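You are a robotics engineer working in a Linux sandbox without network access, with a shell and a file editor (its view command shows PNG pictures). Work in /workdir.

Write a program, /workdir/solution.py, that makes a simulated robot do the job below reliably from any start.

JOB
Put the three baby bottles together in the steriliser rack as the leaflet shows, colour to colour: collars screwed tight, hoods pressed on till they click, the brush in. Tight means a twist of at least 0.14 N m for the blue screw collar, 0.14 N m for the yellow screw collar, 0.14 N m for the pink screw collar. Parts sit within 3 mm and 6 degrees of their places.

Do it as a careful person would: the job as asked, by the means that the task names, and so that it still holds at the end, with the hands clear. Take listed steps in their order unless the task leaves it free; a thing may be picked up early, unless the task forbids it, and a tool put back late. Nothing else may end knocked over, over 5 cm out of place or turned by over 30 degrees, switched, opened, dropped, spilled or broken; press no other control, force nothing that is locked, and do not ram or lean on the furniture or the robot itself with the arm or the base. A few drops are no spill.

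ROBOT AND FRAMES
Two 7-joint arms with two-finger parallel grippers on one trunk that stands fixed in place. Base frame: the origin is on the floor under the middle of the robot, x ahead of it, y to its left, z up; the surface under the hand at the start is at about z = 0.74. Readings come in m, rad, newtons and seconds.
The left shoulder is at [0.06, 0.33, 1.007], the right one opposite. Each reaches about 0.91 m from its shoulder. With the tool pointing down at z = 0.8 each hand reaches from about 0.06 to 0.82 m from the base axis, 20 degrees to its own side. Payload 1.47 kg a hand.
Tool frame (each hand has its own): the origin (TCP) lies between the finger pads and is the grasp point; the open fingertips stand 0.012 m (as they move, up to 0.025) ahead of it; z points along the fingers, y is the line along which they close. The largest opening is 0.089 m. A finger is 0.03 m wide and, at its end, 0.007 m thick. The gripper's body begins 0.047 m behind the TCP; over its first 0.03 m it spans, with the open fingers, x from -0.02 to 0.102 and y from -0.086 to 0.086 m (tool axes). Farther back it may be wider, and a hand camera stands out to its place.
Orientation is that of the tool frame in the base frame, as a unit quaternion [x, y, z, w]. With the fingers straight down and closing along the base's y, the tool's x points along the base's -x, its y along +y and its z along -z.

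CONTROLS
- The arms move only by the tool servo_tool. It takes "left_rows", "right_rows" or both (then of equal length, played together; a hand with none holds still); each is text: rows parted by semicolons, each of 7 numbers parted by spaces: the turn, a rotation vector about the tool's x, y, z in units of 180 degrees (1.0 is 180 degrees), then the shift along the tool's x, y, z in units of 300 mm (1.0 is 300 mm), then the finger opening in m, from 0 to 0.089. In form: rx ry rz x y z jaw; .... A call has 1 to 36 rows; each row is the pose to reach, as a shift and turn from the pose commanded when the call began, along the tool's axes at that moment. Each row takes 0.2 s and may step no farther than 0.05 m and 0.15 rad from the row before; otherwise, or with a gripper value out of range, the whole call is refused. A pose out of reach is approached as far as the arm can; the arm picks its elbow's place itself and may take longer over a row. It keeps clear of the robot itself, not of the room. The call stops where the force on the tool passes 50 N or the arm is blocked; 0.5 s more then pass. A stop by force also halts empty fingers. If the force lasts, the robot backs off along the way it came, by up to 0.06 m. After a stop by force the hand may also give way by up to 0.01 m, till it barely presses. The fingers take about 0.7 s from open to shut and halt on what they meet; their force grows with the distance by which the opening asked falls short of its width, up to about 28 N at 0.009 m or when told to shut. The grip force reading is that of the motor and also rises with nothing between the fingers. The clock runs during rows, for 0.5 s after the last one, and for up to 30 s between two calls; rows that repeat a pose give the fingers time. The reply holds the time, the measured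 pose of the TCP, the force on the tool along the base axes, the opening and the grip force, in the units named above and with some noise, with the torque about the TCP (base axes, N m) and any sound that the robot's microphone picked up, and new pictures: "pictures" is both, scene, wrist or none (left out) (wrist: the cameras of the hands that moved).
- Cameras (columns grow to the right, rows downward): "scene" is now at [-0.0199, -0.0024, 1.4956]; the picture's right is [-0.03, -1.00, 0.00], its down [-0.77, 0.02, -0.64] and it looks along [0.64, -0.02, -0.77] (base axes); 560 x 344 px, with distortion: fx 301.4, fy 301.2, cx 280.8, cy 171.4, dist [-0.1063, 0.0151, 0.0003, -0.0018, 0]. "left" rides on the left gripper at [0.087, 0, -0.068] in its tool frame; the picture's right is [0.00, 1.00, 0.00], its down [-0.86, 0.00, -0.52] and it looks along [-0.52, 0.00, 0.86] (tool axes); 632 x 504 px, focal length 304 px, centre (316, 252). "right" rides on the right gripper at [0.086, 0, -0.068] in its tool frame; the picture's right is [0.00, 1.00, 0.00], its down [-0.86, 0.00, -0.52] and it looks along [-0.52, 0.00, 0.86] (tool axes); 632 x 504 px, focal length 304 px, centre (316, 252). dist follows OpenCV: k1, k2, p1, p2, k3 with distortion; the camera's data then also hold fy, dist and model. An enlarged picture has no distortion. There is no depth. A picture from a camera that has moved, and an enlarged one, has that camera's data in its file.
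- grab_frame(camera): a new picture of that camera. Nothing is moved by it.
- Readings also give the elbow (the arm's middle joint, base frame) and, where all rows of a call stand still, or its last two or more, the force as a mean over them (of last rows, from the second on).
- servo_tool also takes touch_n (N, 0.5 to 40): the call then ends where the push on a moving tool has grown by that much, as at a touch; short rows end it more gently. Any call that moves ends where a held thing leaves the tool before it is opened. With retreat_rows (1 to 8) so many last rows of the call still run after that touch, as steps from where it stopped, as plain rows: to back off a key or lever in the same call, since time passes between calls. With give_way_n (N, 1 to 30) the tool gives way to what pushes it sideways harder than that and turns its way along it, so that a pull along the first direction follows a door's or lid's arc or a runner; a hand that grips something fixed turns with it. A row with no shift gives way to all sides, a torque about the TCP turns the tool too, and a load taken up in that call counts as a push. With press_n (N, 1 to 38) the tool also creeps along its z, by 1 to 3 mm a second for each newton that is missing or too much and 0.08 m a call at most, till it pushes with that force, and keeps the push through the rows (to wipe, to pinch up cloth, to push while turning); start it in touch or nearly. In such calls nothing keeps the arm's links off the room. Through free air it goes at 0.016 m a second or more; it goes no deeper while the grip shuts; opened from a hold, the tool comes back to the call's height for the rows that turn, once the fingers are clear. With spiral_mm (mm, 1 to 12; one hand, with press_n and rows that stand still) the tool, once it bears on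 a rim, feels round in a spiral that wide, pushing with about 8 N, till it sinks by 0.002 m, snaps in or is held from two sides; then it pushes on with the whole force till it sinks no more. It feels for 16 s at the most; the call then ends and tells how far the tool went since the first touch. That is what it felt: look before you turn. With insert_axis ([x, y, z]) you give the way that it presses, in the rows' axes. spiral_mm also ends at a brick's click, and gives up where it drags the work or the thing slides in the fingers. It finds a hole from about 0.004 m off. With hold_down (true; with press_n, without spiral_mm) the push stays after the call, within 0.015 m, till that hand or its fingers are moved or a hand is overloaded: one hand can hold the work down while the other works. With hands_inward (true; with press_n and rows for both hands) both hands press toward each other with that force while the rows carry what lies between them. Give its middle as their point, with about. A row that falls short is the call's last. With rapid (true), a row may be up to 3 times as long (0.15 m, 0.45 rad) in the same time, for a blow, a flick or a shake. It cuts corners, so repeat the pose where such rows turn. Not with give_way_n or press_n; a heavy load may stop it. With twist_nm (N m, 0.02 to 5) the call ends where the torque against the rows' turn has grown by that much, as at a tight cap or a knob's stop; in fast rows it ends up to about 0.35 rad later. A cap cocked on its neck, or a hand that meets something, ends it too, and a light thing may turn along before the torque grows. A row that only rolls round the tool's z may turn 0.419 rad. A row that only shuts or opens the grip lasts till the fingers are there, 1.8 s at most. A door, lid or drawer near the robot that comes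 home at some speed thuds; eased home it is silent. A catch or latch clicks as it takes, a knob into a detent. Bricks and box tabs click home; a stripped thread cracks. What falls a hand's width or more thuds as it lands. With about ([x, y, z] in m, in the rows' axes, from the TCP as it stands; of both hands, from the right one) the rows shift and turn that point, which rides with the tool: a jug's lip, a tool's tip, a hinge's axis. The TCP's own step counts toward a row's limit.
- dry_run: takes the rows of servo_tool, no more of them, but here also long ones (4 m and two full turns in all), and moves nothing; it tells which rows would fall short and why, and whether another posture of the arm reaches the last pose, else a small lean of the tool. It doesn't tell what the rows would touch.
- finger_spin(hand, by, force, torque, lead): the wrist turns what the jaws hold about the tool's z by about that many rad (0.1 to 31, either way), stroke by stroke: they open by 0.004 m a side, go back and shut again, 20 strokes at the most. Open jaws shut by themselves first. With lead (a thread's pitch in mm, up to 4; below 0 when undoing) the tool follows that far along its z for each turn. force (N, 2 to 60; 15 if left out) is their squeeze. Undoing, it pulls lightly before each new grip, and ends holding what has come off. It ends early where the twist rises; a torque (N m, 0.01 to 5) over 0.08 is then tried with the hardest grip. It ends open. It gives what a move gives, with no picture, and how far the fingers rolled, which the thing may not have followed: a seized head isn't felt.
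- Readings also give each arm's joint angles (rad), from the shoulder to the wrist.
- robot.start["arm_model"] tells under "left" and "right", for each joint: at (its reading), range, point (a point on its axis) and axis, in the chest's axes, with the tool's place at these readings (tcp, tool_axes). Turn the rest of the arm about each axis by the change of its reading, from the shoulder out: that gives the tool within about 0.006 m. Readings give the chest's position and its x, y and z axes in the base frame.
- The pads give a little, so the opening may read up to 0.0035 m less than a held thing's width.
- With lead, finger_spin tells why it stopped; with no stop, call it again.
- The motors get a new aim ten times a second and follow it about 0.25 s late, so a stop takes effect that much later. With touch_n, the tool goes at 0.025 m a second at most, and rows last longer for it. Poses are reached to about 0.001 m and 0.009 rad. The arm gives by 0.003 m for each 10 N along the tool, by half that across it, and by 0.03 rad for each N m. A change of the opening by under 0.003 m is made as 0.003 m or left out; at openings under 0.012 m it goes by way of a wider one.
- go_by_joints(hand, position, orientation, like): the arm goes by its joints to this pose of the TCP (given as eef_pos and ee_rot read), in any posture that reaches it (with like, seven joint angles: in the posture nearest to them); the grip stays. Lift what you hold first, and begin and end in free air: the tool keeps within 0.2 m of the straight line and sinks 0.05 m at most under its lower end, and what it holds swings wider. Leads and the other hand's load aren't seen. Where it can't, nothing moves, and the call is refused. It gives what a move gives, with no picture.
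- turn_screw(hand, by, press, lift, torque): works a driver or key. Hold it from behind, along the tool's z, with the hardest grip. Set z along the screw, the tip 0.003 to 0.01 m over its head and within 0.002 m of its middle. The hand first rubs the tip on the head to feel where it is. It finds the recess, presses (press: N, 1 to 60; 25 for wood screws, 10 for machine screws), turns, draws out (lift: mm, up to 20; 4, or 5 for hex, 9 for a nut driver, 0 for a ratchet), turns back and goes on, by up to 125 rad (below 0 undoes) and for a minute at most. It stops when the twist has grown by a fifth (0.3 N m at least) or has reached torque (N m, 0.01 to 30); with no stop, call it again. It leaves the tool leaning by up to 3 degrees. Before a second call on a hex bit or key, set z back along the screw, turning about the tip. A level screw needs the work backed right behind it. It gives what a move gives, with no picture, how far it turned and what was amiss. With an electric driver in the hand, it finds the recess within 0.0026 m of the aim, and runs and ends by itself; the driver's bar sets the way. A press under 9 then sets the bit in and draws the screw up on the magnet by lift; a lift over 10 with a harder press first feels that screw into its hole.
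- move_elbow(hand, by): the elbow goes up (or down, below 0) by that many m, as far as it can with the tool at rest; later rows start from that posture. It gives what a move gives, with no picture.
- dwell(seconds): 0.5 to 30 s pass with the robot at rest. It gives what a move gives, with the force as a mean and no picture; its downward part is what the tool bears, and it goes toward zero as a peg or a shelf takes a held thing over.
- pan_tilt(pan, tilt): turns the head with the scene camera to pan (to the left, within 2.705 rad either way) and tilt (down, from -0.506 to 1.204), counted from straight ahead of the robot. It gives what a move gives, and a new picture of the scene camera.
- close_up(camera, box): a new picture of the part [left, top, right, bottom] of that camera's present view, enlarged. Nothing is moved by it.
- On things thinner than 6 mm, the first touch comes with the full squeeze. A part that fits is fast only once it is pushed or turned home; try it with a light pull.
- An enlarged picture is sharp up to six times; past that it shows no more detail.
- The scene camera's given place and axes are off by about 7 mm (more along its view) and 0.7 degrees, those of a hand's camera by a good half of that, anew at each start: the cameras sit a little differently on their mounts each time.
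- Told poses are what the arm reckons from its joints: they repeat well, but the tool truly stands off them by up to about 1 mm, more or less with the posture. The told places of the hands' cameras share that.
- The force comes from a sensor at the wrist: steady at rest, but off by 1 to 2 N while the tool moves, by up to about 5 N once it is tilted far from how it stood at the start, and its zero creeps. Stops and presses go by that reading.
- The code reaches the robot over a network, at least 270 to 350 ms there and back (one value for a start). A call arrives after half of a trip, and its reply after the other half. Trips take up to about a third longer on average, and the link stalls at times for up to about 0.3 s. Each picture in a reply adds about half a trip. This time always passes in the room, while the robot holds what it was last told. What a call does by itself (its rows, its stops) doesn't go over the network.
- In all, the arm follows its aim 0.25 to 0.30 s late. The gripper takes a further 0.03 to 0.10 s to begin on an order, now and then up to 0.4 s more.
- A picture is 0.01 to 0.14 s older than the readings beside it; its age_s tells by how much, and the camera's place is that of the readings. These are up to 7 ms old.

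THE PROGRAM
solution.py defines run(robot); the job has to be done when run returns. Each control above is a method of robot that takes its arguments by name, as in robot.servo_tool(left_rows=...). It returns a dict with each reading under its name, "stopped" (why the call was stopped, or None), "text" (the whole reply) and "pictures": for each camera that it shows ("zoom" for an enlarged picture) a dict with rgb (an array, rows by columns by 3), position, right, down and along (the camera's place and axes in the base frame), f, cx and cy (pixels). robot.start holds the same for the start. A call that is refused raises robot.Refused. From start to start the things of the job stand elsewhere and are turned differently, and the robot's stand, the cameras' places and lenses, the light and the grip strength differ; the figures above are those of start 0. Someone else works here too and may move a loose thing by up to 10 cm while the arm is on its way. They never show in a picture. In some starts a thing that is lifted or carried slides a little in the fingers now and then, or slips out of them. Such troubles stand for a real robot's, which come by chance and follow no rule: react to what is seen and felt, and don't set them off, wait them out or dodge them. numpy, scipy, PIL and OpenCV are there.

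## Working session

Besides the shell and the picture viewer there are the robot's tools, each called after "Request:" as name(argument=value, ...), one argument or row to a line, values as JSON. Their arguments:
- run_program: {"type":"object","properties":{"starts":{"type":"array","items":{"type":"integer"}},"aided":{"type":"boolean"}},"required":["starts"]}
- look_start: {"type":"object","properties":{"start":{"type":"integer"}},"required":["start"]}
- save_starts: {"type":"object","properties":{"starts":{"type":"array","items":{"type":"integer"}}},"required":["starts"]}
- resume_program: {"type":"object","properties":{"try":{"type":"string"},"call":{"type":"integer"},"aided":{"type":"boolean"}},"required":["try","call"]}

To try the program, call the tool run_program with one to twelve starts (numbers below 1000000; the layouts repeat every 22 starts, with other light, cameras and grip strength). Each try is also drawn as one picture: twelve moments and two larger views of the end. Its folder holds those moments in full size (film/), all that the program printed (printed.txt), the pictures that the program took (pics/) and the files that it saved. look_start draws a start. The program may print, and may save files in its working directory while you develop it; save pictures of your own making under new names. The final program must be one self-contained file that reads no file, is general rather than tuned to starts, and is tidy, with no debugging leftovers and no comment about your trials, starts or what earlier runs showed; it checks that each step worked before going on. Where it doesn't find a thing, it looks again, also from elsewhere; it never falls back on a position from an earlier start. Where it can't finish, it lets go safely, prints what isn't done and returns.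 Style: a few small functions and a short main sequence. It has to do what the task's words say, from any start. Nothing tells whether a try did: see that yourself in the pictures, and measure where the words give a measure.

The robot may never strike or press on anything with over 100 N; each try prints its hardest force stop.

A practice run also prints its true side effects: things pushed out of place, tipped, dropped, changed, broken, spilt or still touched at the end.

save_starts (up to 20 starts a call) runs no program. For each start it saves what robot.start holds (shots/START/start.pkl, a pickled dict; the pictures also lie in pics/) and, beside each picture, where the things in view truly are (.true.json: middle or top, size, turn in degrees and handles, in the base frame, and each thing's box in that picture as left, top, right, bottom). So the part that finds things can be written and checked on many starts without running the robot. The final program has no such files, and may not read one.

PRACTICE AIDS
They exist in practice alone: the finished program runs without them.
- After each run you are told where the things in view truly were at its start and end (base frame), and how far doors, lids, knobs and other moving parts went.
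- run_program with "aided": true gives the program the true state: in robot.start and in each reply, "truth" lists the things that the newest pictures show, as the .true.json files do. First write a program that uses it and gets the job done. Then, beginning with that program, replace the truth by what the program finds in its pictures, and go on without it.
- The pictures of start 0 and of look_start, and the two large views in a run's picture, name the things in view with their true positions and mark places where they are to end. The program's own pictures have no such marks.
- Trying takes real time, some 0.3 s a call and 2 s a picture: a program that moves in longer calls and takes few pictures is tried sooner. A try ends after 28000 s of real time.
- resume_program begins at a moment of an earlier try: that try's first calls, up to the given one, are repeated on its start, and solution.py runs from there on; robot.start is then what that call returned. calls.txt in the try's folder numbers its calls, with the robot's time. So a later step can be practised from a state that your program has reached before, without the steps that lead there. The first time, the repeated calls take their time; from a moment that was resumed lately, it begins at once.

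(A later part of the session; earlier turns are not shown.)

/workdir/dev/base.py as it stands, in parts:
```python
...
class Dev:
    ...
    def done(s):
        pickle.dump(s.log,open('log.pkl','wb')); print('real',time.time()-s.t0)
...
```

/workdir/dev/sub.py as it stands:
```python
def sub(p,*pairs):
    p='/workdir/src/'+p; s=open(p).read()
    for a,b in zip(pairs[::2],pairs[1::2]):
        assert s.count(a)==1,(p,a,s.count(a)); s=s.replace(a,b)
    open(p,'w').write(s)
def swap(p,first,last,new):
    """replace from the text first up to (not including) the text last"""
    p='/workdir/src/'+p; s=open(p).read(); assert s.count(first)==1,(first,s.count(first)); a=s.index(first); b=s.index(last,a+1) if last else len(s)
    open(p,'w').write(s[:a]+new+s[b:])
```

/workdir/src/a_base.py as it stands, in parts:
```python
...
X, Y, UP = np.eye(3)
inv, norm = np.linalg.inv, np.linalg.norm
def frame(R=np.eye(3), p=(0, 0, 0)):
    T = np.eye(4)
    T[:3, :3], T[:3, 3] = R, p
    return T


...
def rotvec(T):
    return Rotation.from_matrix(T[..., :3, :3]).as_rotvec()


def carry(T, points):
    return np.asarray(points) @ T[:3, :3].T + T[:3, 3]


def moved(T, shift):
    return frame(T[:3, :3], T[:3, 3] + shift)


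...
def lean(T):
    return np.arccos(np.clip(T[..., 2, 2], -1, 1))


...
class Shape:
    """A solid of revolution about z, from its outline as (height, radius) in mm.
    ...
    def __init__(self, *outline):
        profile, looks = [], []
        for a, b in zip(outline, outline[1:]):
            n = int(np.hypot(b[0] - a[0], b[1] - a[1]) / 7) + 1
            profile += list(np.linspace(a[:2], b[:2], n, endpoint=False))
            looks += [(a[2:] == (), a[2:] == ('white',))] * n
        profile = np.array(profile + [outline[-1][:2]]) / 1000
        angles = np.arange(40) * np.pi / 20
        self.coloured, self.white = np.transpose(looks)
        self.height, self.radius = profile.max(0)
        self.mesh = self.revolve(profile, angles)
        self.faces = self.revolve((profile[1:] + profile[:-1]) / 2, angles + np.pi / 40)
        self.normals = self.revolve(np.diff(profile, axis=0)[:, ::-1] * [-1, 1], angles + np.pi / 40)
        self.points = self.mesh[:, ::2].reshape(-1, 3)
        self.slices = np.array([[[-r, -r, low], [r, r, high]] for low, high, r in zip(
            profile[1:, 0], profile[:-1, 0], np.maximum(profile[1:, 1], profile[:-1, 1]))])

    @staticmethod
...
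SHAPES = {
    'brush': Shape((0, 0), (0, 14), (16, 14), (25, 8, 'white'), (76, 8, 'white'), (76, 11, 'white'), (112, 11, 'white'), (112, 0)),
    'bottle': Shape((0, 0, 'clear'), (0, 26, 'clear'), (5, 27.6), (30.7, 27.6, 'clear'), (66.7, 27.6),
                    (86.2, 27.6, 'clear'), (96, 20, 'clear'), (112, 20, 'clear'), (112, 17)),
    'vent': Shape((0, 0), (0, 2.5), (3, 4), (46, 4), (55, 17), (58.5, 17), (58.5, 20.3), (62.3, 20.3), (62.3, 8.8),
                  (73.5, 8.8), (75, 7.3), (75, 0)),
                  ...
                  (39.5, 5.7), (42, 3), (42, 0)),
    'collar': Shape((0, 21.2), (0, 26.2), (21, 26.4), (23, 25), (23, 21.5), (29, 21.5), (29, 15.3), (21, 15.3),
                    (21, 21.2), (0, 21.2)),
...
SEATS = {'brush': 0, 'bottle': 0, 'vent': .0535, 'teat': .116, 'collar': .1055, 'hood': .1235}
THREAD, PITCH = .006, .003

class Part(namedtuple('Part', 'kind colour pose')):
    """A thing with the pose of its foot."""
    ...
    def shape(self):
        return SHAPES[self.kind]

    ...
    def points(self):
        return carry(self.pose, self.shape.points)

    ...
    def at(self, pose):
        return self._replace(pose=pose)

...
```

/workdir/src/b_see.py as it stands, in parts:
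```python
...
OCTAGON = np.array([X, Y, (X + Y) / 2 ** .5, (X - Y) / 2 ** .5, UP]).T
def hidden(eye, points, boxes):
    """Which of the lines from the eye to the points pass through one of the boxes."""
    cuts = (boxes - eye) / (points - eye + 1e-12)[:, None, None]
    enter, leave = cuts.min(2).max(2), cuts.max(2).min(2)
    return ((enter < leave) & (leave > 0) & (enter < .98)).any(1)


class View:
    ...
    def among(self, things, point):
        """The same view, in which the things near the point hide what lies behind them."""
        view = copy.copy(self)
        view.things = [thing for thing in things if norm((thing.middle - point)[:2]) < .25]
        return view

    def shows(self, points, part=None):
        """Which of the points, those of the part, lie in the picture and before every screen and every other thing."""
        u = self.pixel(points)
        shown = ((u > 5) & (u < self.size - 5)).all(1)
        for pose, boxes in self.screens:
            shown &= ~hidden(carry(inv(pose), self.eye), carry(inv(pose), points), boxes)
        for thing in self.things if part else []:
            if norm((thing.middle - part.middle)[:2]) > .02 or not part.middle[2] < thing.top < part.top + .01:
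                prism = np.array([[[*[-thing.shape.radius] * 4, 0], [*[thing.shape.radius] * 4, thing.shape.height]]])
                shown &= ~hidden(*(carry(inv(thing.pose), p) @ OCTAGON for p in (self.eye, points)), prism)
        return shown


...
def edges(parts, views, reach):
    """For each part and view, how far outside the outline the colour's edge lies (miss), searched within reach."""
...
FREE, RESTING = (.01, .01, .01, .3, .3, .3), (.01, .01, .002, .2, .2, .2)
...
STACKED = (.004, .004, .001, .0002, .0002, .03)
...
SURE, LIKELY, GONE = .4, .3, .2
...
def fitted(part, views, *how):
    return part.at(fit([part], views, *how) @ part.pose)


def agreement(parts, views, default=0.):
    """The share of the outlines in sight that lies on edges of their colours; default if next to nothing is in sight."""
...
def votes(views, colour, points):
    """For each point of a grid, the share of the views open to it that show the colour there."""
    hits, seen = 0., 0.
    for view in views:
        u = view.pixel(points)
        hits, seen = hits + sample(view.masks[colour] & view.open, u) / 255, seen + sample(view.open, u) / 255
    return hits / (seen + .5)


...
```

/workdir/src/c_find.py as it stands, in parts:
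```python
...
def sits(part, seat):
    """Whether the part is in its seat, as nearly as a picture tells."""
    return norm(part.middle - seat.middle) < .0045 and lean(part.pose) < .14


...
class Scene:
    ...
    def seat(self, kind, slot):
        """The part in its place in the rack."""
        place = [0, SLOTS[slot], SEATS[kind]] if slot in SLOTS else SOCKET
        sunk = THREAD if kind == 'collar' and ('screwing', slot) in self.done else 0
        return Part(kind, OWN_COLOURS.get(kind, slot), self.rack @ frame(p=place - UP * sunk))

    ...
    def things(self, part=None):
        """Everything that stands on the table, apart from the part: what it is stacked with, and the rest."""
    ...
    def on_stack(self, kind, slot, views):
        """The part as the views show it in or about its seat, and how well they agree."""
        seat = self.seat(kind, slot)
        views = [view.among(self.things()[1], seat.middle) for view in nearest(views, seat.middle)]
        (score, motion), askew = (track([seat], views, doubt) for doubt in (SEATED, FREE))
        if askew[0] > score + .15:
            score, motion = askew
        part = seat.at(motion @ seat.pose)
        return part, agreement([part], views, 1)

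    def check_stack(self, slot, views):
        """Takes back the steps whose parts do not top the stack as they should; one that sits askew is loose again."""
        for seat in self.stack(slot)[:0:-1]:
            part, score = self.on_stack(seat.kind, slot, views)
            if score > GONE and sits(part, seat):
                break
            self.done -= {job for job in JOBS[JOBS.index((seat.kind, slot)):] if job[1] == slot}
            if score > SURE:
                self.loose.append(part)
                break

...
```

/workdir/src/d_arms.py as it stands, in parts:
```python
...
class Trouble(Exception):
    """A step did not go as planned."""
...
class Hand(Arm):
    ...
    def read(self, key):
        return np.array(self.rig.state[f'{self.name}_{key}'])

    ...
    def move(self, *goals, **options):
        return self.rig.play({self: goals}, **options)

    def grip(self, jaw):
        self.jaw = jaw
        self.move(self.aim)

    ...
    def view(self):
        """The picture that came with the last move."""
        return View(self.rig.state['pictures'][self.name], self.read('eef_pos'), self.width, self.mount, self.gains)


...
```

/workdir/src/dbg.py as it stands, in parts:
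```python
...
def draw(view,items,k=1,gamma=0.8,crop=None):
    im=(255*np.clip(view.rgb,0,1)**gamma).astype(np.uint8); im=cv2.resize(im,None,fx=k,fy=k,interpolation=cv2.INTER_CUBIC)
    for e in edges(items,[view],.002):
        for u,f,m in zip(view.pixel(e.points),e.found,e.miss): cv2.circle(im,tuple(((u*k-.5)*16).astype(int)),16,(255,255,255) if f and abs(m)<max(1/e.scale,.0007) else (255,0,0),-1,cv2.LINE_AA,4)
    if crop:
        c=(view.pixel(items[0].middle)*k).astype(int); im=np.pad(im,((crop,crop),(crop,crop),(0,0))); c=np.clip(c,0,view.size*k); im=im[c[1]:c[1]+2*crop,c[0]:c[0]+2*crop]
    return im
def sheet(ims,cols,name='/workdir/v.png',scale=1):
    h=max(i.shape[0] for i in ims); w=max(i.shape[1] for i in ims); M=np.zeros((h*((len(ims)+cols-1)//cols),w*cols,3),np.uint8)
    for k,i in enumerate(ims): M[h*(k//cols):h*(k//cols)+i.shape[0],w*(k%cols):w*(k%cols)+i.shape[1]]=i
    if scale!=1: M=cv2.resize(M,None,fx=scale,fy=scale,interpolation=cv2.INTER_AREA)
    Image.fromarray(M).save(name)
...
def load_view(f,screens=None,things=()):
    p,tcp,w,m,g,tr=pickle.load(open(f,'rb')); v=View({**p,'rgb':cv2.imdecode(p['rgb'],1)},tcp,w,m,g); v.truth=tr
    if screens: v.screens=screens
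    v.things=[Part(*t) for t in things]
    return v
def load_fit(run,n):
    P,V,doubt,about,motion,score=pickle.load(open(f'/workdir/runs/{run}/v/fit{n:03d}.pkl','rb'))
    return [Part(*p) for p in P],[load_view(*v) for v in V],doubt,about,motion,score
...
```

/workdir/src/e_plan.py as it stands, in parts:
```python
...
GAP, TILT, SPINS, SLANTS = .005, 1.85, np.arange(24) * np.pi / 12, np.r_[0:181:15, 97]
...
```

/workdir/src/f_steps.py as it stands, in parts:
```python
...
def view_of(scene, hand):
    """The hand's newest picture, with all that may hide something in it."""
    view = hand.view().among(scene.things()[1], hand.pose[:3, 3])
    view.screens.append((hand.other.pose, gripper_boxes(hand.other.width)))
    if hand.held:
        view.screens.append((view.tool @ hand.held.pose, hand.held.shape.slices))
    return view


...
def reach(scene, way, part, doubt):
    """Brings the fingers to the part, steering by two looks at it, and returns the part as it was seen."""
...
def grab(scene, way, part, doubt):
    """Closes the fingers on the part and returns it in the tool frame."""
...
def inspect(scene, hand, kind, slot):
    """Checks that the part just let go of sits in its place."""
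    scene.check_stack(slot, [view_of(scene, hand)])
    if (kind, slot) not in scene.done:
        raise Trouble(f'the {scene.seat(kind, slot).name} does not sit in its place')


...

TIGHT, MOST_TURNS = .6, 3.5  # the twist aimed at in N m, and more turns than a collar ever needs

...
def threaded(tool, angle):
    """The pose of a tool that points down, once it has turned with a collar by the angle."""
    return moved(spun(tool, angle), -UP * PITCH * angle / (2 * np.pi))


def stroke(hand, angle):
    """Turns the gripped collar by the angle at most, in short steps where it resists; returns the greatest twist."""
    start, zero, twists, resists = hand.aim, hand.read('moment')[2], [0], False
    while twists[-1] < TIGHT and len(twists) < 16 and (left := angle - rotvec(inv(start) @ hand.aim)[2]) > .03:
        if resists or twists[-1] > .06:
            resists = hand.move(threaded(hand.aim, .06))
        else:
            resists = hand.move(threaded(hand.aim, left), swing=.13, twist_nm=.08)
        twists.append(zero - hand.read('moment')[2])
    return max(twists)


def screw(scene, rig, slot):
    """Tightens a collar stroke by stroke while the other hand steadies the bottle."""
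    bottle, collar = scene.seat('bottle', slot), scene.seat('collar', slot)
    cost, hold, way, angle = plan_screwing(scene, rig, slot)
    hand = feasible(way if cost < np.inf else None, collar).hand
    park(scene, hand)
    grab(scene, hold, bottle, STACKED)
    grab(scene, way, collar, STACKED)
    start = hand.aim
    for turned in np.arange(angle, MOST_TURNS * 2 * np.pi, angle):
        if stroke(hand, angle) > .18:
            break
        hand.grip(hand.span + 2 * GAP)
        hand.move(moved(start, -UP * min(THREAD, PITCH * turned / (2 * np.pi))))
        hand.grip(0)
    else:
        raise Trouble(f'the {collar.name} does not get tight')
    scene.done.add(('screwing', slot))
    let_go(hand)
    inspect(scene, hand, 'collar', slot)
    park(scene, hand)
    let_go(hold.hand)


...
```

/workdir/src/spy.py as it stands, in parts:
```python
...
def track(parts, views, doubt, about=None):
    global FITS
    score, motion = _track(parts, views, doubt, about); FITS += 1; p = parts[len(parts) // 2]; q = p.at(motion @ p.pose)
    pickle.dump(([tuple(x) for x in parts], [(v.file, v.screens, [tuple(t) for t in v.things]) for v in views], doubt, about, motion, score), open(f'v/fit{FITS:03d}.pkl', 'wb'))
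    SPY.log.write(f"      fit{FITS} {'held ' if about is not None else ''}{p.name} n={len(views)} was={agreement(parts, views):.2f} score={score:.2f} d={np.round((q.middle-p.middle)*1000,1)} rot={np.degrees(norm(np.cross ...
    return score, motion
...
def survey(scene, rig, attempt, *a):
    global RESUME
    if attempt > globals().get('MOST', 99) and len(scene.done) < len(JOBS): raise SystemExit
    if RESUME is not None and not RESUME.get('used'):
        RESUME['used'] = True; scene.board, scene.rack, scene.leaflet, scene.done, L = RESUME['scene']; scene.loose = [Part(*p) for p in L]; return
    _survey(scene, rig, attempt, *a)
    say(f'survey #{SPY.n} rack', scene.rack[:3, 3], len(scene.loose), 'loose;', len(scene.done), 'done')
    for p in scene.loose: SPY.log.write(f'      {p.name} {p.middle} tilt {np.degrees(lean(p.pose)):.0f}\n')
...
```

```bash
cd /workdir; grep -n "fit.* n=" runs/031_start7/trace.txt | sed -E 's/ +/ /g' | cut -c1-140; src/py <<'E'
import glob
n=len(glob.glob('/workdir/runs/031_start7/v/fit*'))
P,V,doubt,about,motion,score=load_fit('031_start7',n)
print(P[0].name,len(V))
sheet([draw(v,P,k=3,crop=200) for v in V]+[draw(v,[P[0].at(motion@P[0].pose)],k=3,crop=200) for v in V],4)
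E
```

```text
6: fit1 yellow bottle n=1 was=0.69 score=0.82 d=[-0. 0.8 -0.3] rot=0.0 err=[-1.3 -0.2 -0.3] tilt 0.0/0
8: fit2 yellow bottle n=2 was=0.85 score=0.86 d=[ 0.2 0. -0. ] rot=0.0 err=[-1.1 -0.1 -0.4] tilt 0.0/0
12: fit3 yellow collar n=1 was=0.44 score=0.69 d=[1.2 0.5 1.7] rot=0.0 err=[-0.1 -0.5 1.7] tilt 0.0/0
14: fit4 yellow collar n=2 was=0.77 score=0.87 d=[0.5 0.2 1.4] rot=0.0 err=[ 0.4 -0.3 3.1] tilt 0.0/0
58: fit5 yellow collar n=1 was=0.37 score=0.63 d=[ 1.8 -1.2 3.9] rot=0.3 err=[ 0.5 -1.2 3.9] tilt 0.3/0
59: fit6 yellow collar n=1 was=0.37 score=0.71 d=[ 2.5 -2.2 7. ] rot=3.9 err=[ 1.3 -2.2 7. ] tilt 3.9/0
68: fit7 pink bottle n=1 was=0.62 score=0.84 d=[ 0.6 -0.6 0.4] rot=0.0 err=[-0.7 -0.6 0.4] tilt 0.0/0
70: fit8 pink bottle n=2 was=0.87 score=0.87 d=[ 0.1 -0.1 0. ] rot=0.0 err=[-0.6 -0.7 0.4] tilt 0.0/0
74: fit9 pink collar n=1 was=0.48 score=0.78 d=[0.9 1.2 2.2] rot=0.0 err=[-0.4 1.2 2.2] tilt 0.0/0
76: fit10 pink collar n=2 was=0.84 score=0.85 d=[0.2 0.2 1. ] rot=0.0 err=[-0.2 1.4 3.2] tilt 0.0/0
129: fit11 pink collar n=1 was=0.36 score=0.68 d=[-0.5 0.8 3.6] rot=0.1 err=[0.2 0.9 3.6] tilt 0.1/0
130: fit12 pink collar n=1 was=0.36 score=0.71 d=[-0.2 1. 4.6] rot=1.5 err=[0.5 1.1 4.6] tilt 1.5/0
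156: fit13 pink collar n=3 was=0.36 score=0.69 d=[-1.1 -0.4 1.9] rot=0.9 err=[-0.7 1.3 1.9] tilt 0.9/0
157: fit14 pink collar n=3 was=0.36 score=0.67 d=[-0.6 -0.6 1.7] rot=7.4 err=[-0.3 1.1 1.7] tilt 7.4/0
158: fit15 yellow collar n=1 was=0.36 score=0.64 d=[0.8 0.6 0.6] rot=0.2 err=[-0.1 1.3 0.6] tilt 0.2/0
159: fit16 yellow collar n=1 was=0.36 score=0.64 d=[ 0.8 -1.1 4.8] rot=7.7 err=[-0.1 -0.5 4.8] tilt 7.7/0
160: fit17 blue collar n=4 was=0.35 score=0.74 d=[ 2.1 -0.7 2.5] rot=0.4 err=[-0. -0. 2.5] tilt 0.4/0
161: fit18 blue collar n=4 was=0.35 score=0.73 d=[ 2.2 -0.7 2.6] rot=1.6 err=[ 0.1 -0.1 2.6] tilt 1.6/0
162: fit19 brush n=2 was=0.09 score=0.28 d=[-1.4 -0.9 0.4] rot=0.4 err=[-4.1 -0.5 0.4] tilt 0.4/0
163: fit20 brush n=2 was=0.09 score=0.50 d=[ 6.2 -4.6 11.1] rot=8.5 err=[ 3.4 -4.2 11.1] tilt 8.5/0
brush 2
```

View /workdir/v.png

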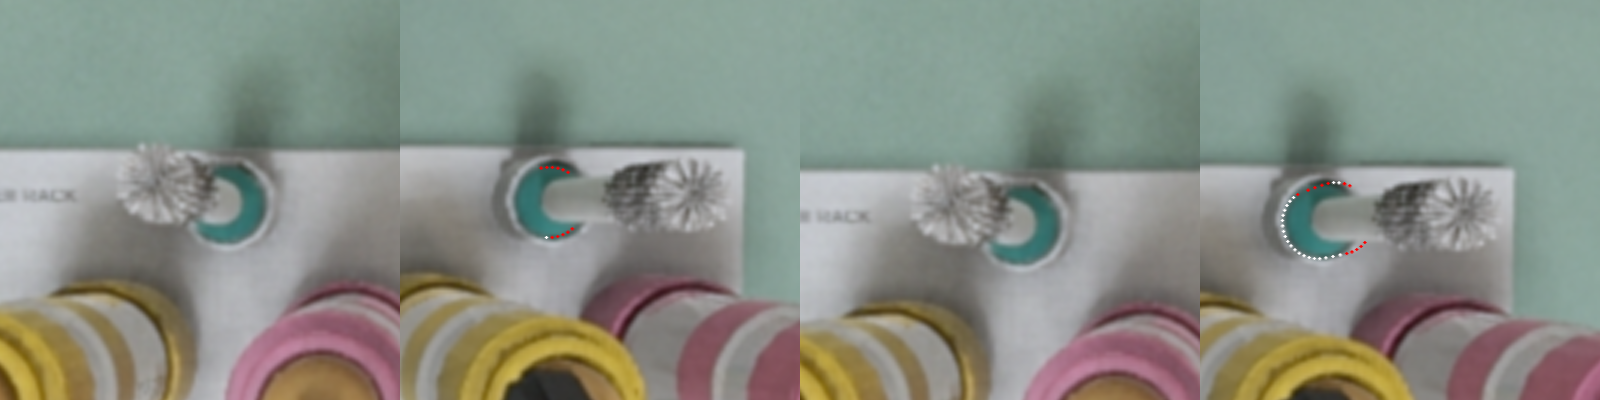

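```bash
cd /workdir; cat > dev/calib.py <<'E'
import glob, collections
R=collections.defaultdict(list)
files=[f for r in RUNS for f in sorted(glob.glob(f'/workdir/runs/{r}/v/0*.pkl'))]
for f in files:
    v=load_view(f)
    if not v.truth: continue
    P=[]
    for t in v.truth:
        k,c=kc(t)
        if k in SHAPES and k!='rack' and t.get('tilt',0)==0: P.append(Part(k,c,frame(p=np.array(t['centre'])-UP*SHAPES[k].height/2)))
    for p in P:
        d=norm(p.middle-v.eye)
        if d>.22 or norm(p.middle-v.tool[:3,3])<.03: continue
        w=v.among(P,p.middle); q=fitted(p,[w],(.001,.001,.00001,.00001,.00001,.00001))
        if agreement([q],[w])<.55: continue
        seated=p.pose[2,3]>.757
        for e in edges([q],[w],.002):
            L=carry(inv(q.pose),e.points)
            for l,m,fo in zip(L,e.miss,e.found):
                if fo: R[p.kind,seated,round(l[2]*1000/2)*2,round(np.hypot(*l[:2])*1000)].append(m*1000)
for k in sorted(R):
    if len(R[k])>40: print(k,len(R[k]),np.percentile(R[k],[25,50,75]).round(2))
E
(echo "RUNS=['029_start2','029_start7']"; cat dev/calib.py) | src/py
```

```text
('bottle', np.False_, 6, 28) 115 [0.   0.13 0.35]
('bottle', np.False_, 30, 28) 103 [0.07 0.11 0.18]
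('bottle', np.False_, 66, 28) 141 [0.02 0.11 0.17]
('bottle', np.False_, 86, 28) 101 [-0.04  0.12  0.21]
('bottle', np.True_, 6, 28) 80 [-0.34  0.66  1.66]
('bottle', np.True_, 30, 28) 496 [-0.1  -0.01  0.05]
('bottle', np.True_, 66, 28) 546 [-0.06  0.04  0.14]
('bottle', np.True_, 70, 28) 45 [-0.1   0.01  0.11]
('bottle', np.True_, 86, 28) 439 [-0.12 -0.01  0.11]
('brush', np.True_, 0, 14) 57 [-0.8  -0.16  0.03]
('brush', np.True_, 16, 14) 47 [0.09 0.16 0.25]
('collar', np.False_, 0, 21) 45 [-0.7  -0.38 -0.18]
('collar', np.False_, 0, 26) 96 [-0.07  0.07  0.29]
('collar', np.False_, 22, 26) 81 [0.53 0.77 0.96]
('collar', np.False_, 30, 15) 48 [-1.04 -0.86 -0.58]
('collar', np.False_, 30, 21) 51 [0.01 0.11 0.98]
('collar', np.True_, 20, 26) 43 [0.04 0.31 0.66]
('collar', np.True_, 22, 26) 149 [0.12 0.41 0.74]
('collar', np.True_, 28, 21) 54 [-0.22 -0.08  0.05]
('collar', np.True_, 30, 21) 139 [-0.27 -0.11  0.03]
('hood', np.False_, 0, 24) 67 [-0.31 -0.02  0.11]
('hood', np.False_, 40, 18) 54 [-0.    0.18  0.34]
('teat', np.False_, 2, 20) 583 [0.08 0.29 0.51]
('teat', np.False_, 20, 14) 210 [-0.11  0.04  0.27]
('teat', np.False_, 40, 6) 280 [-0.06  0.13  0.36]
('teat', np.True_, 2, 20) 96 [0.   0.11 0.31]
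('teat', np.True_, 20, 14) 375 [-0.02  0.07  0.2 ]
('teat', np.True_, 24, 11) 55 [-0.26 -0.17  0.02]
('teat', np.True_, 40, 6) 552 [-0.17 -0.03  0.13]
('teat', np.True_, 42, 3) 131 [0.06 0.13 0.28]
('vent', np.True_, 58, 20) 174 [-0.09  0.01  0.12]
('vent', np.True_, 62, 20) 159 [-0.24  0.02  0.16]
```

```bash
cd /workdir; src/py <<'E'
ims=[]
for n in (3,4,5,10):
    P,V,doubt,about,motion,score=load_fit('031_start7',n); v=V[-1]
    t=min((t for t in v.truth if t['name'].endswith('collar')),key=lambda t:norm(P[0].middle-t['centre']))
    p=P[0].at(frame(p=np.array(t['centre'])-UP*.0145)); p=fitted(p,[v],(.001,.001,.00001,.00001,.00001,.00001))
    ims.append(draw(v,[p],k=3,gamma=.7,crop=300))
    print(t)
sheet(ims,2)
E
```

```text
{'name': 'yellow screw collar', 'centre': [0.543, 0.105, 0.88], 'size': [0.052, 0.052, 0.029], 'yaw': 98.0, 'tilt': 0, 'foot_top_z': [0.865, 0.894]}
{'name': 'yellow screw collar', 'centre': [0.543, 0.105, 0.88], 'size': [0.052, 0.052, 0.029], 'yaw': 98.0, 'tilt': 0, 'foot_top_z': [0.865, 0.894]}
{'name': 'yellow screw collar', 'centre': [0.543, 0.104, 0.874], 'size': [0.052, 0.052, 0.029], 'yaw': 108.0, 'tilt': 0, 'foot_top_z': [0.859, 0.889]}
{'name': 'pink screw collar', 'centre': [0.543, 0.009, 0.88], 'size': [0.052, 0.052, 0.029], 'yaw': 94.0, 'tilt': 0, 'foot_top_z': [0.865, 0.894]}
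```

View /workdir/v.png

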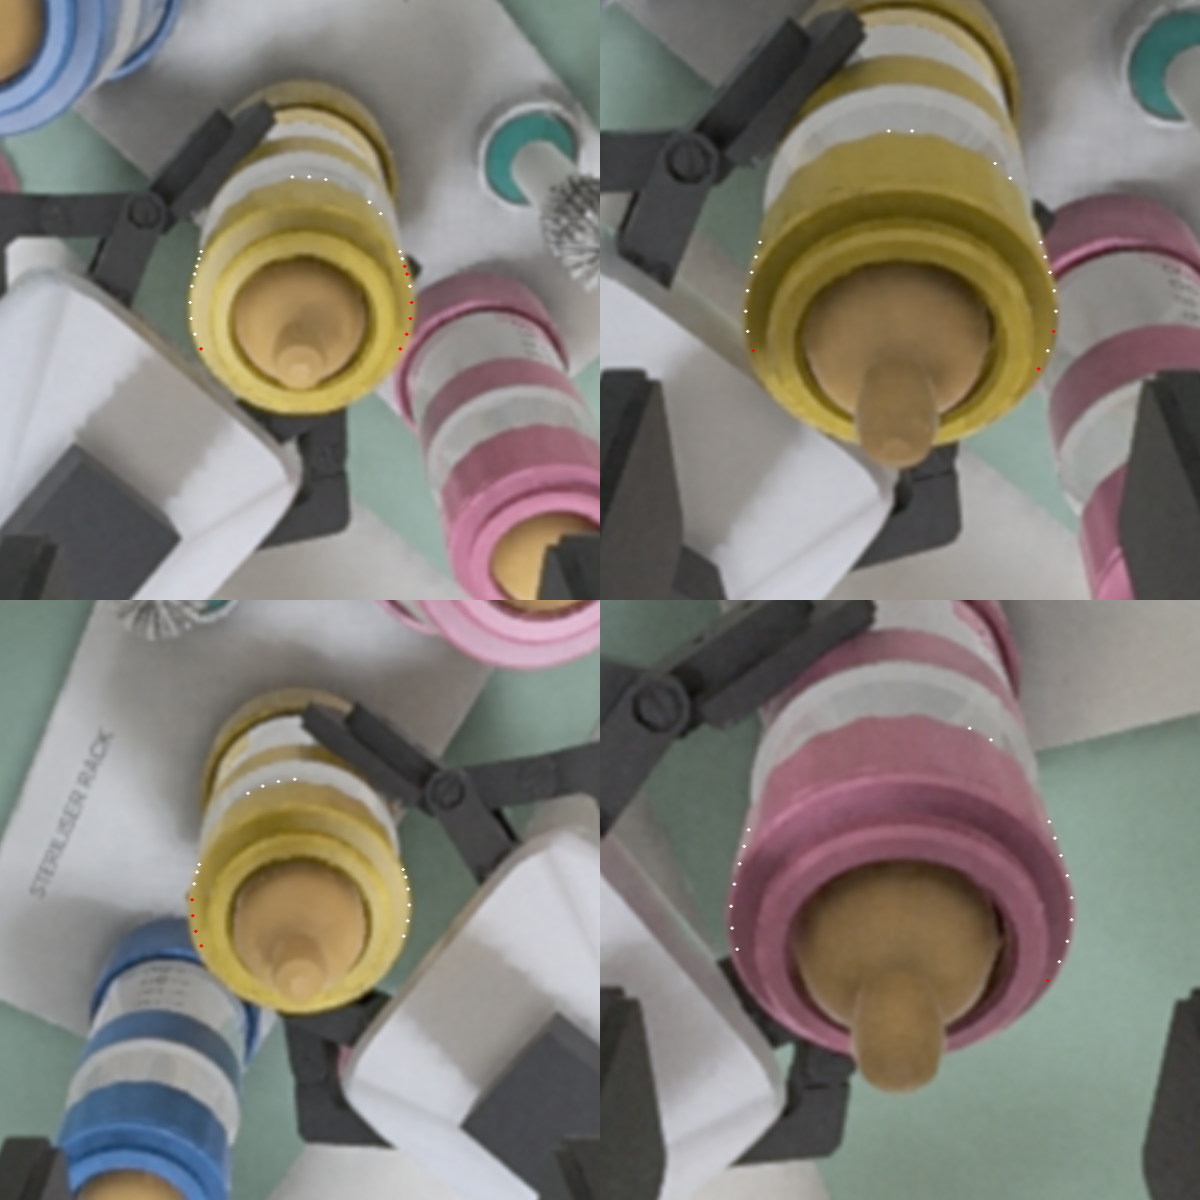

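```bash
cd /workdir; python3 - <<'E'
exec(open('/workdir/dev/sub.py').read())
sub('a_base.py','''        self.slices = np.array([[[-r, -r, low], [r, r, high]] for low, high, r in zip(
            profile[1:, 0], profile[:-1, 0], np.maximum(profile[1:, 1], profile[:-1, 1]))])
''','''        self.prisms = np.array([[[*[-max(r, s)] * 4, low], [*[max(r, s)] * 4, high]]
                                for (low, r), (high, s) in zip(profile, profile[1:]) if high > low])
''',"Shape((0, 21.2), (0, 26.2), (21, 26.4), (23, 25), (23, 21.5),","Shape((0, 21.2), (0, 26.3), (22, 26.7), (23, 25.7), (23, 21.5),",
"THREAD, PITCH =","FASTENINGS = {'collar': 'screwing', 'hood': 'pressing'}\nTHREAD, PITCH =")
sub('b_see.py','''                prism = np.array([[[*[-thing.shape.radius] * 4, 0], [*[thing.shape.radius] * 4, thing.shape.height]]])
                shown &= ~hidden(*(carry(inv(thing.pose), p) @ OCTAGON for p in (self.eye, points)), prism)
''','''                shown &= ~hidden(*(carry(inv(thing.pose), p) @ OCTAGON for p in (self.eye, points)), thing.shape.prisms)
''')
sub('f_steps.py',"        view.screens.append((view.tool @ hand.held.pose, hand.held.shape.slices))","        view.things.append(hand.held.at(view.tool @ hand.held.pose))",
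"TIGHT, MOST_TURNS = .6, 3.5","TIGHT, MOST_TURNS = .22, 3.5")
sub('c_find.py','''    return norm(part.middle - seat.middle) < .0045 and lean(part.pose) < .14
''','''    x, y, z = part.middle - seat.middle
    return max(np.hypot(x, y), z) < .0045 and lean(part.pose) < .14
''','''        (score, motion), askew =''','''        if kind == 'brush':  # the socket hides the knob's outline, but not its colour
            return seat, votes(views, seat.colour, carry(seat.pose, seat.shape.faces[seat.shape.coloured])).max()
        (score, motion), askew =''','''                break
            self.done -= {job''','''                break
            if score > GONE and (FASTENINGS.get(seat.kind), slot) in self.done:
                self.done.remove((FASTENINGS[seat.kind], slot))
                break
            self.done -= {job''')
sub('b_see.py',"    hits, seen = 0., 0.\n","    hits = seen = np.zeros(points.shape[:-1], np.float32)\n")
swap('f_steps.py','def stroke(','def screw(','''def stroke(hand, angle):
    """Grips the collar and turns it by the angle at most; tells whether it got tight.

    A stop by twist turns the tool back a little, so the turn goes on in short plain steps once the collar resists.
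    """
    start, zero, twist, careful = hand.aim, hand.read('moment')[2], 0, 0
    hand.grip(0)
    if abs(hand.width - hand.span) > .004:
        raise Trouble('the fingers missed the collar')
    while twist < TIGHT and (left := angle - rotvec(inv(start) @ hand.aim)[2]) > .03:
        if careful or twist > .06:
            hand.move(threaded(hand.aim, .07))
            twist, careful = hand.read('moment')[2] - zero, max(careful - 1, 0)
        else:
            careful = 2 * hand.move(threaded(hand.aim, left), swing=.13, twist_nm=.08)
    return twist >= TIGHT


''')
swap('f_steps.py',"    grab(scene, way, collar, STACKED)\n","    else:\n        raise Trouble(f'the {collar.name} does not get",'''    reach(scene, way, collar, STACKED)
    start = hand.aim
    for turned in np.arange(angle, MOST_TURNS * 2 * np.pi, angle):
        if stroke(hand, angle):
            break
        hand.grip(hand.span + 2 * GAP)
        hand.move(moved(start, -UP * min(THREAD, PITCH * turned / (2 * np.pi))))
''')
sub('f_steps.py',"    inspect(scene, hand, 'collar', slot)","    inspect(scene, hand, 'screwing', slot)",
'''    """Checks that the part just let go of sits in its place."""''','''    """Checks in the hand's newest picture that the job just done has left its part in place."""''',
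"raise Trouble(f'the {scene.seat(kind, slot).name} does not sit in its place')","raise Trouble('the part does not sit in its place')")
sub('spy.py',"scene.loose = [Part(*p) for p in L]; return","scene.loose = [Part(*p) for p in L]\n        for hand in rig.hands: hand.rest[1, 3] = np.clip(scene.board[1, 3] + .41 * hand.side, -.52, .52)\n        return")
E
src/build dev "MOST=1"; src/py <<'E'
for n in (3,4,5,9,10,11,13,15,17):
    P,V,doubt,about,motion,score=load_fit('031_start7',n); v=V[-1]
    t=min((t for t in v.truth if t['name'].endswith('collar')),key=lambda t:norm(P[0].middle-t['centre']))
    for w in V: w.screens=w.screens[:2]
    out=[]
    for d in (doubt,FREE):
        s,m=track(P,V,d); q=P[0].at(m@P[0].pose); out.append(f'{s:.2f} {np.round((q.middle-t["centre"])*1000,1)} {np.degrees(lean(q.pose)):.1f}')
    print(n,out)
E
```

```text
1455 lines
3 ['0.71 [-0.1 -0.6  2. ] 0.0', '0.86 [0.7 0.3 3.9] 4.0']
4 ['0.74 [ 0.  -0.5  1.7] 0.0', '0.86 [ 0.3 -0.2  1.7] 3.8']
5 ['0.77 [ 0.7 -1.2  3.5] 3.1', '0.80 [ 0.9 -1.4  4. ] 4.0']
9 ['0.74 [-0.5  0.9  1.3] 0.0', '0.87 [-0.4  1.6  2.2] 3.4']
10 ['0.75 [-0.4  0.8  1.3] 0.0', '0.87 [-0.4  1.2  1.3] 3.6']
11 ['0.85 [0.3 0.9 2.8] 2.9', '0.85 [0.4 0.9 2.7] 3.4']
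13 ['0.65 [-0.6  1.1  1.5] 2.9', '0.67 [-0.5  1.3  1.8] 5.4']
15 ['0.79 [-0.3 -0.3  1.6] 2.7', '0.80 [-0.3 -0.3  1.8] 3.4']
17 ['0.73 [-0.1 -0.1  1.8] 1.2', '0.74 [-0.1 -0.1  1.9] 1.7']
```

Request:
resume_program(
  try="031_start7",
  call=117,
  aided=true,
)

```text
start 7: the program crashed; ended at 408 s after 0 calls; force stops 0; side effects: baby teat1 is still touched; picture: runs/032_start7/film.png
truly, at the start (base frame, m): blue baby bottle middle [0.727, -0.112, 0.808], turned -14.0 degrees; vent tube middle [0.706, 0.464, 0.766], turned 96.0 degrees; rubber teat middle [0.491, 0.338, 0.773], turned -165.0 degrees; yellow baby bottle middle [0.693, 0.088, 0.808], turned 15.0 degrees; vent tube middle [0.642, 0.311, 0.766], turned 127.0 degrees; rubber teat middle [0.569, 0.275, 0.773], turned 83.0 degrees; pink baby bottle middle [0.697, -0.246, 0.808], turned 79.0 degrees; vent tube middle [0.451, 0.074, 0.777], turned -28.0 degrees; rubber teat middle [0.681, 0.381, 0.773], turned 15.0 degrees; teat brush middle [0.723, 0.023, 0.808], turned 90.0 degrees; blue screw collar middle [0.469, -0.133, 0.766], turned 142.0 degrees; blue bottle hood middle [0.759, 0.384, 0.773], turned 32.0 degrees; yellow screw collar middle [0.516, -0.263, 0.766], turned 84.0 degrees; yellow bottle hood middle [0.609, -0.294, 0.773], turned 117.0 degrees; pink screw collar middle [0.608, -0.092, 0.766], turned 90.0 degrees; pink bottle hood middle [0.442, 0.19, 0.769], turned -2.0 degrees
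truly, at the end (base frame, m): blue baby bottle middle [0.543, 0.199, 0.816], turned 30.0 degrees; vent tube middle [0.543, 0.199, 0.851], turned 87.0 degrees; rubber teat middle [0.491, 0.338, 0.773], turned -165.0 degrees; yellow baby bottle middle [0.543, 0.104, 0.816], turned -9.0 degrees; vent tube middle [0.543, 0.01, 0.851], turned 75.0 degrees; rubber teat middle [0.545, 0.009, 0.921], turned 24.0 degrees; pink baby bottle middle [0.543, 0.009, 0.816], turned 107.0 degrees; vent tube middle [0.543, 0.104, 0.851], turned -40.0 degrees; rubber teat middle [0.543, 0.104, 0.897], turned -13.0 degrees; teat brush middle [0.604, 0.056, 0.816], turned 95.0 degrees; blue screw collar middle [0.469, -0.133, 0.766], turned 142.0 degrees; blue bottle hood middle [0.759, 0.384, 0.773], turned 32.0 degrees; yellow screw collar middle [0.516, -0.263, 0.766], turned 84.0 degrees; yellow bottle hood middle [0.609, -0.294, 0.773], turned 117.0 degrees; pink screw collar middle [0.608, -0.092, 0.766], turned 90.0 degrees; pink bottle hood middle [0.442, 0.19, 0.769], turned -2.0 degrees
Traceback (most recent call last):
  File "solution.py", line 1451, in run
    SPY.n = RESUME['n']; print('resumed', f)
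            ~~~~~~^^^^^
TypeError: 'NoneType' object is not subscriptable
```

```bash
cd /workdir; (echo "RUNS=['029_start2','029_start7','031_start7']"; cat dev/calib.py) | src/py | grep collar;  src/py <<'E'
ims=[]
for n in (4,10):
    P,V,doubt,about,motion,score=load_fit('031_start7',n); v=V[-1]
    t=min((t for t in v.truth if t['name'].endswith('collar')),key=lambda t:norm(P[0].middle-t['centre']))
    p=P[0].at(frame(p=np.array(t['centre'])-UP*.0145)); p=fitted(p,[v],(.001,.001,.00001,.00001,.00001,.00001))
    ims.append(draw(v,[p],k=4,gamma=.7,crop=330))
sheet(ims,2)
E
```

```text
('collar', np.False_, 0, 21) 62 [-0.68 -0.43 -0.28]
('collar', np.False_, 0, 26) 140 [-0.1   0.05  0.25]
('collar', np.False_, 22, 27) 160 [0.16 0.29 0.46]
('collar', np.False_, 30, 15) 84 [-1.11 -0.96 -0.72]
('collar', np.False_, 30, 21) 62 [-0.09  0.02  0.19]
('collar', np.True_, 0, 26) 570 [-0.46 -0.13  0.1 ]
('collar', np.True_, 2, 26) 98 [-0.09  0.11  0.27]
('collar', np.True_, 8, 26) 96 [-0.09  0.09  0.2 ]
('collar', np.True_, 14, 27) 97 [-0.12 -0.01  0.14]
('collar', np.True_, 20, 27) 96 [-0.19 -0.05  0.1 ]
('collar', np.True_, 22, 27) 773 [0.01 0.14 0.28]
('collar', np.True_, 28, 15) 154 [-1.31 -0.93 -0.61]
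('collar', np.True_, 28, 21) 122 [-0.24 -0.05  0.2 ]
('collar', np.True_, 30, 15) 291 [-1.38 -1.09 -0.75]
('collar', np.True_, 30, 21) 272 [-0.22 -0.09  0.1 ]
```

View /workdir/v.png

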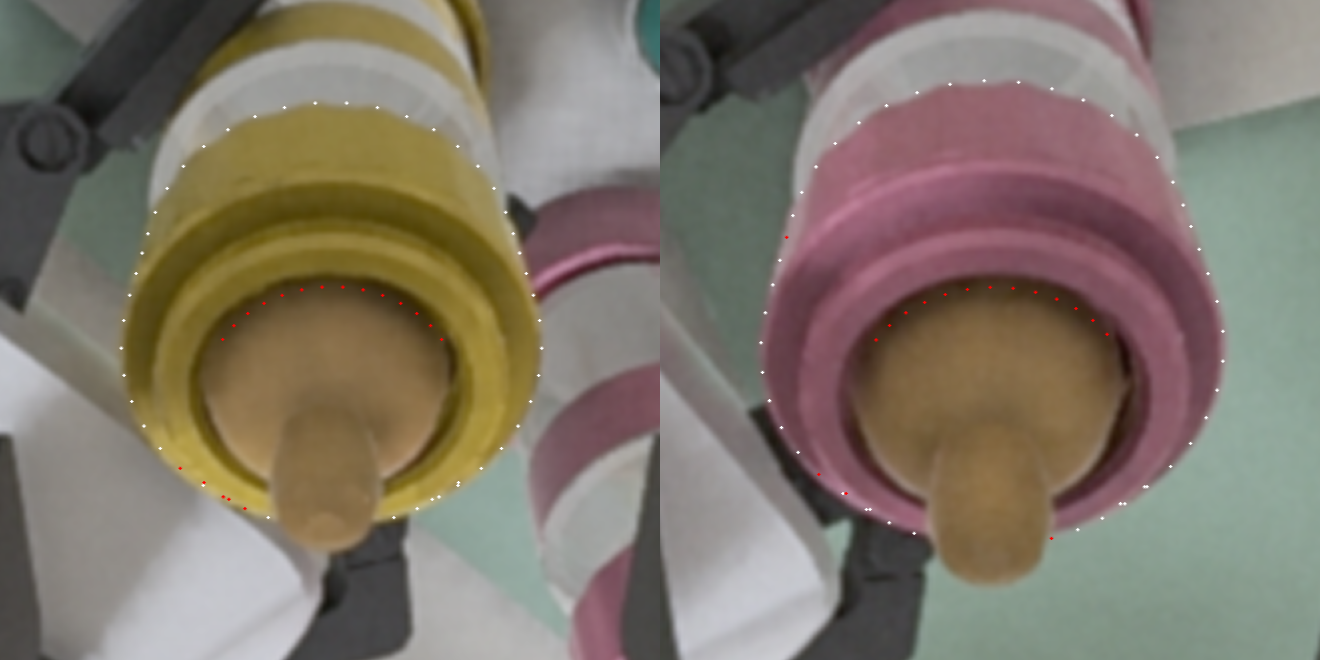

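Request:
resume_program(
  try="031_start7",
  call=284,
  aided=true,
)

```text
start 7: the program ran to its end; ended at 1181 s after 99 calls; force stops 0; side effects: none; picture: runs/033_start7/film.png
truly, at the start (base frame, m): blue baby bottle middle [0.727, -0.112, 0.808], turned -14.0 degrees; vent tube middle [0.706, 0.464, 0.766], turned 96.0 degrees; rubber teat middle [0.491, 0.338, 0.773], turned -165.0 degrees; yellow baby bottle middle [0.693, 0.088, 0.808], turned 15.0 degrees; vent tube middle [0.642, 0.311, 0.766], turned 127.0 degrees; rubber teat middle [0.569, 0.275, 0.773], turned 83.0 degrees; pink baby bottle middle [0.697, -0.246, 0.808], turned 79.0 degrees; vent tube middle [0.451, 0.074, 0.777], turned -28.0 degrees; rubber teat middle [0.681, 0.381, 0.773], turned 15.0 degrees; teat brush middle [0.723, 0.023, 0.808], turned 90.0 degrees; blue screw collar middle [0.469, -0.133, 0.766], turned 142.0 degrees; blue bottle hood middle [0.759, 0.384, 0.773], turned 32.0 degrees; yellow screw collar middle [0.516, -0.263, 0.766], turned 84.0 degrees; yellow bottle hood middle [0.609, -0.294, 0.773], turned 117.0 degrees; pink screw collar middle [0.608, -0.092, 0.766], turned 90.0 degrees; pink bottle hood middle [0.442, 0.19, 0.769], turned -2.0 degrees
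truly, at the end (base frame, m): blue baby bottle middle [0.543, 0.199, 0.816], turned 28.0 degrees; vent tube middle [0.543, 0.198, 0.851], turned 85.0 degrees; rubber teat middle [0.543, 0.199, 0.897], turned 118.0 degrees; yellow baby bottle middle [0.542, 0.104, 0.816], turned -24.0 degrees; pink baby bottle middle [0.541, 0.009, 0.816], turned 96.0 degrees; rubber teat middle [0.543, 0.104, 0.897], turned -30.0 degrees; teat brush middle [0.604, 0.057, 0.816], turned 95.0 degrees; blue screw collar middle [0.543, 0.199, 0.874], turned 171.0 degrees; blue bottle hood middle [0.759, 0.384, 0.773], turned 32.0 degrees; yellow screw collar middle [0.542, 0.104, 0.874], turned 103.0 degrees; yellow bottle hood middle [0.609, -0.292, 0.773], turned 128.0 degrees; pink screw collar middle [0.541, 0.009, 0.874], turned 87.0 degrees; pink bottle hood middle [0.542, 0.009, 0.905], turned -79.0 degrees
resumed /workdir/runs/031_start7/ck_0284.pkl
== screwing blue #284 t=859.1 real=0
== hood yellow #328 t=986.0 real=271
('hood', 'yellow'): the yellow hood does not go in
survey #370 rack [0.5412 0.1048 0.76  ] 3 loose; 16 done
== hood pink #370 t=1127.4 real=451
('hood', 'pink'): the part does not sit in its place
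real 506 s, sim 1181.0 s
```

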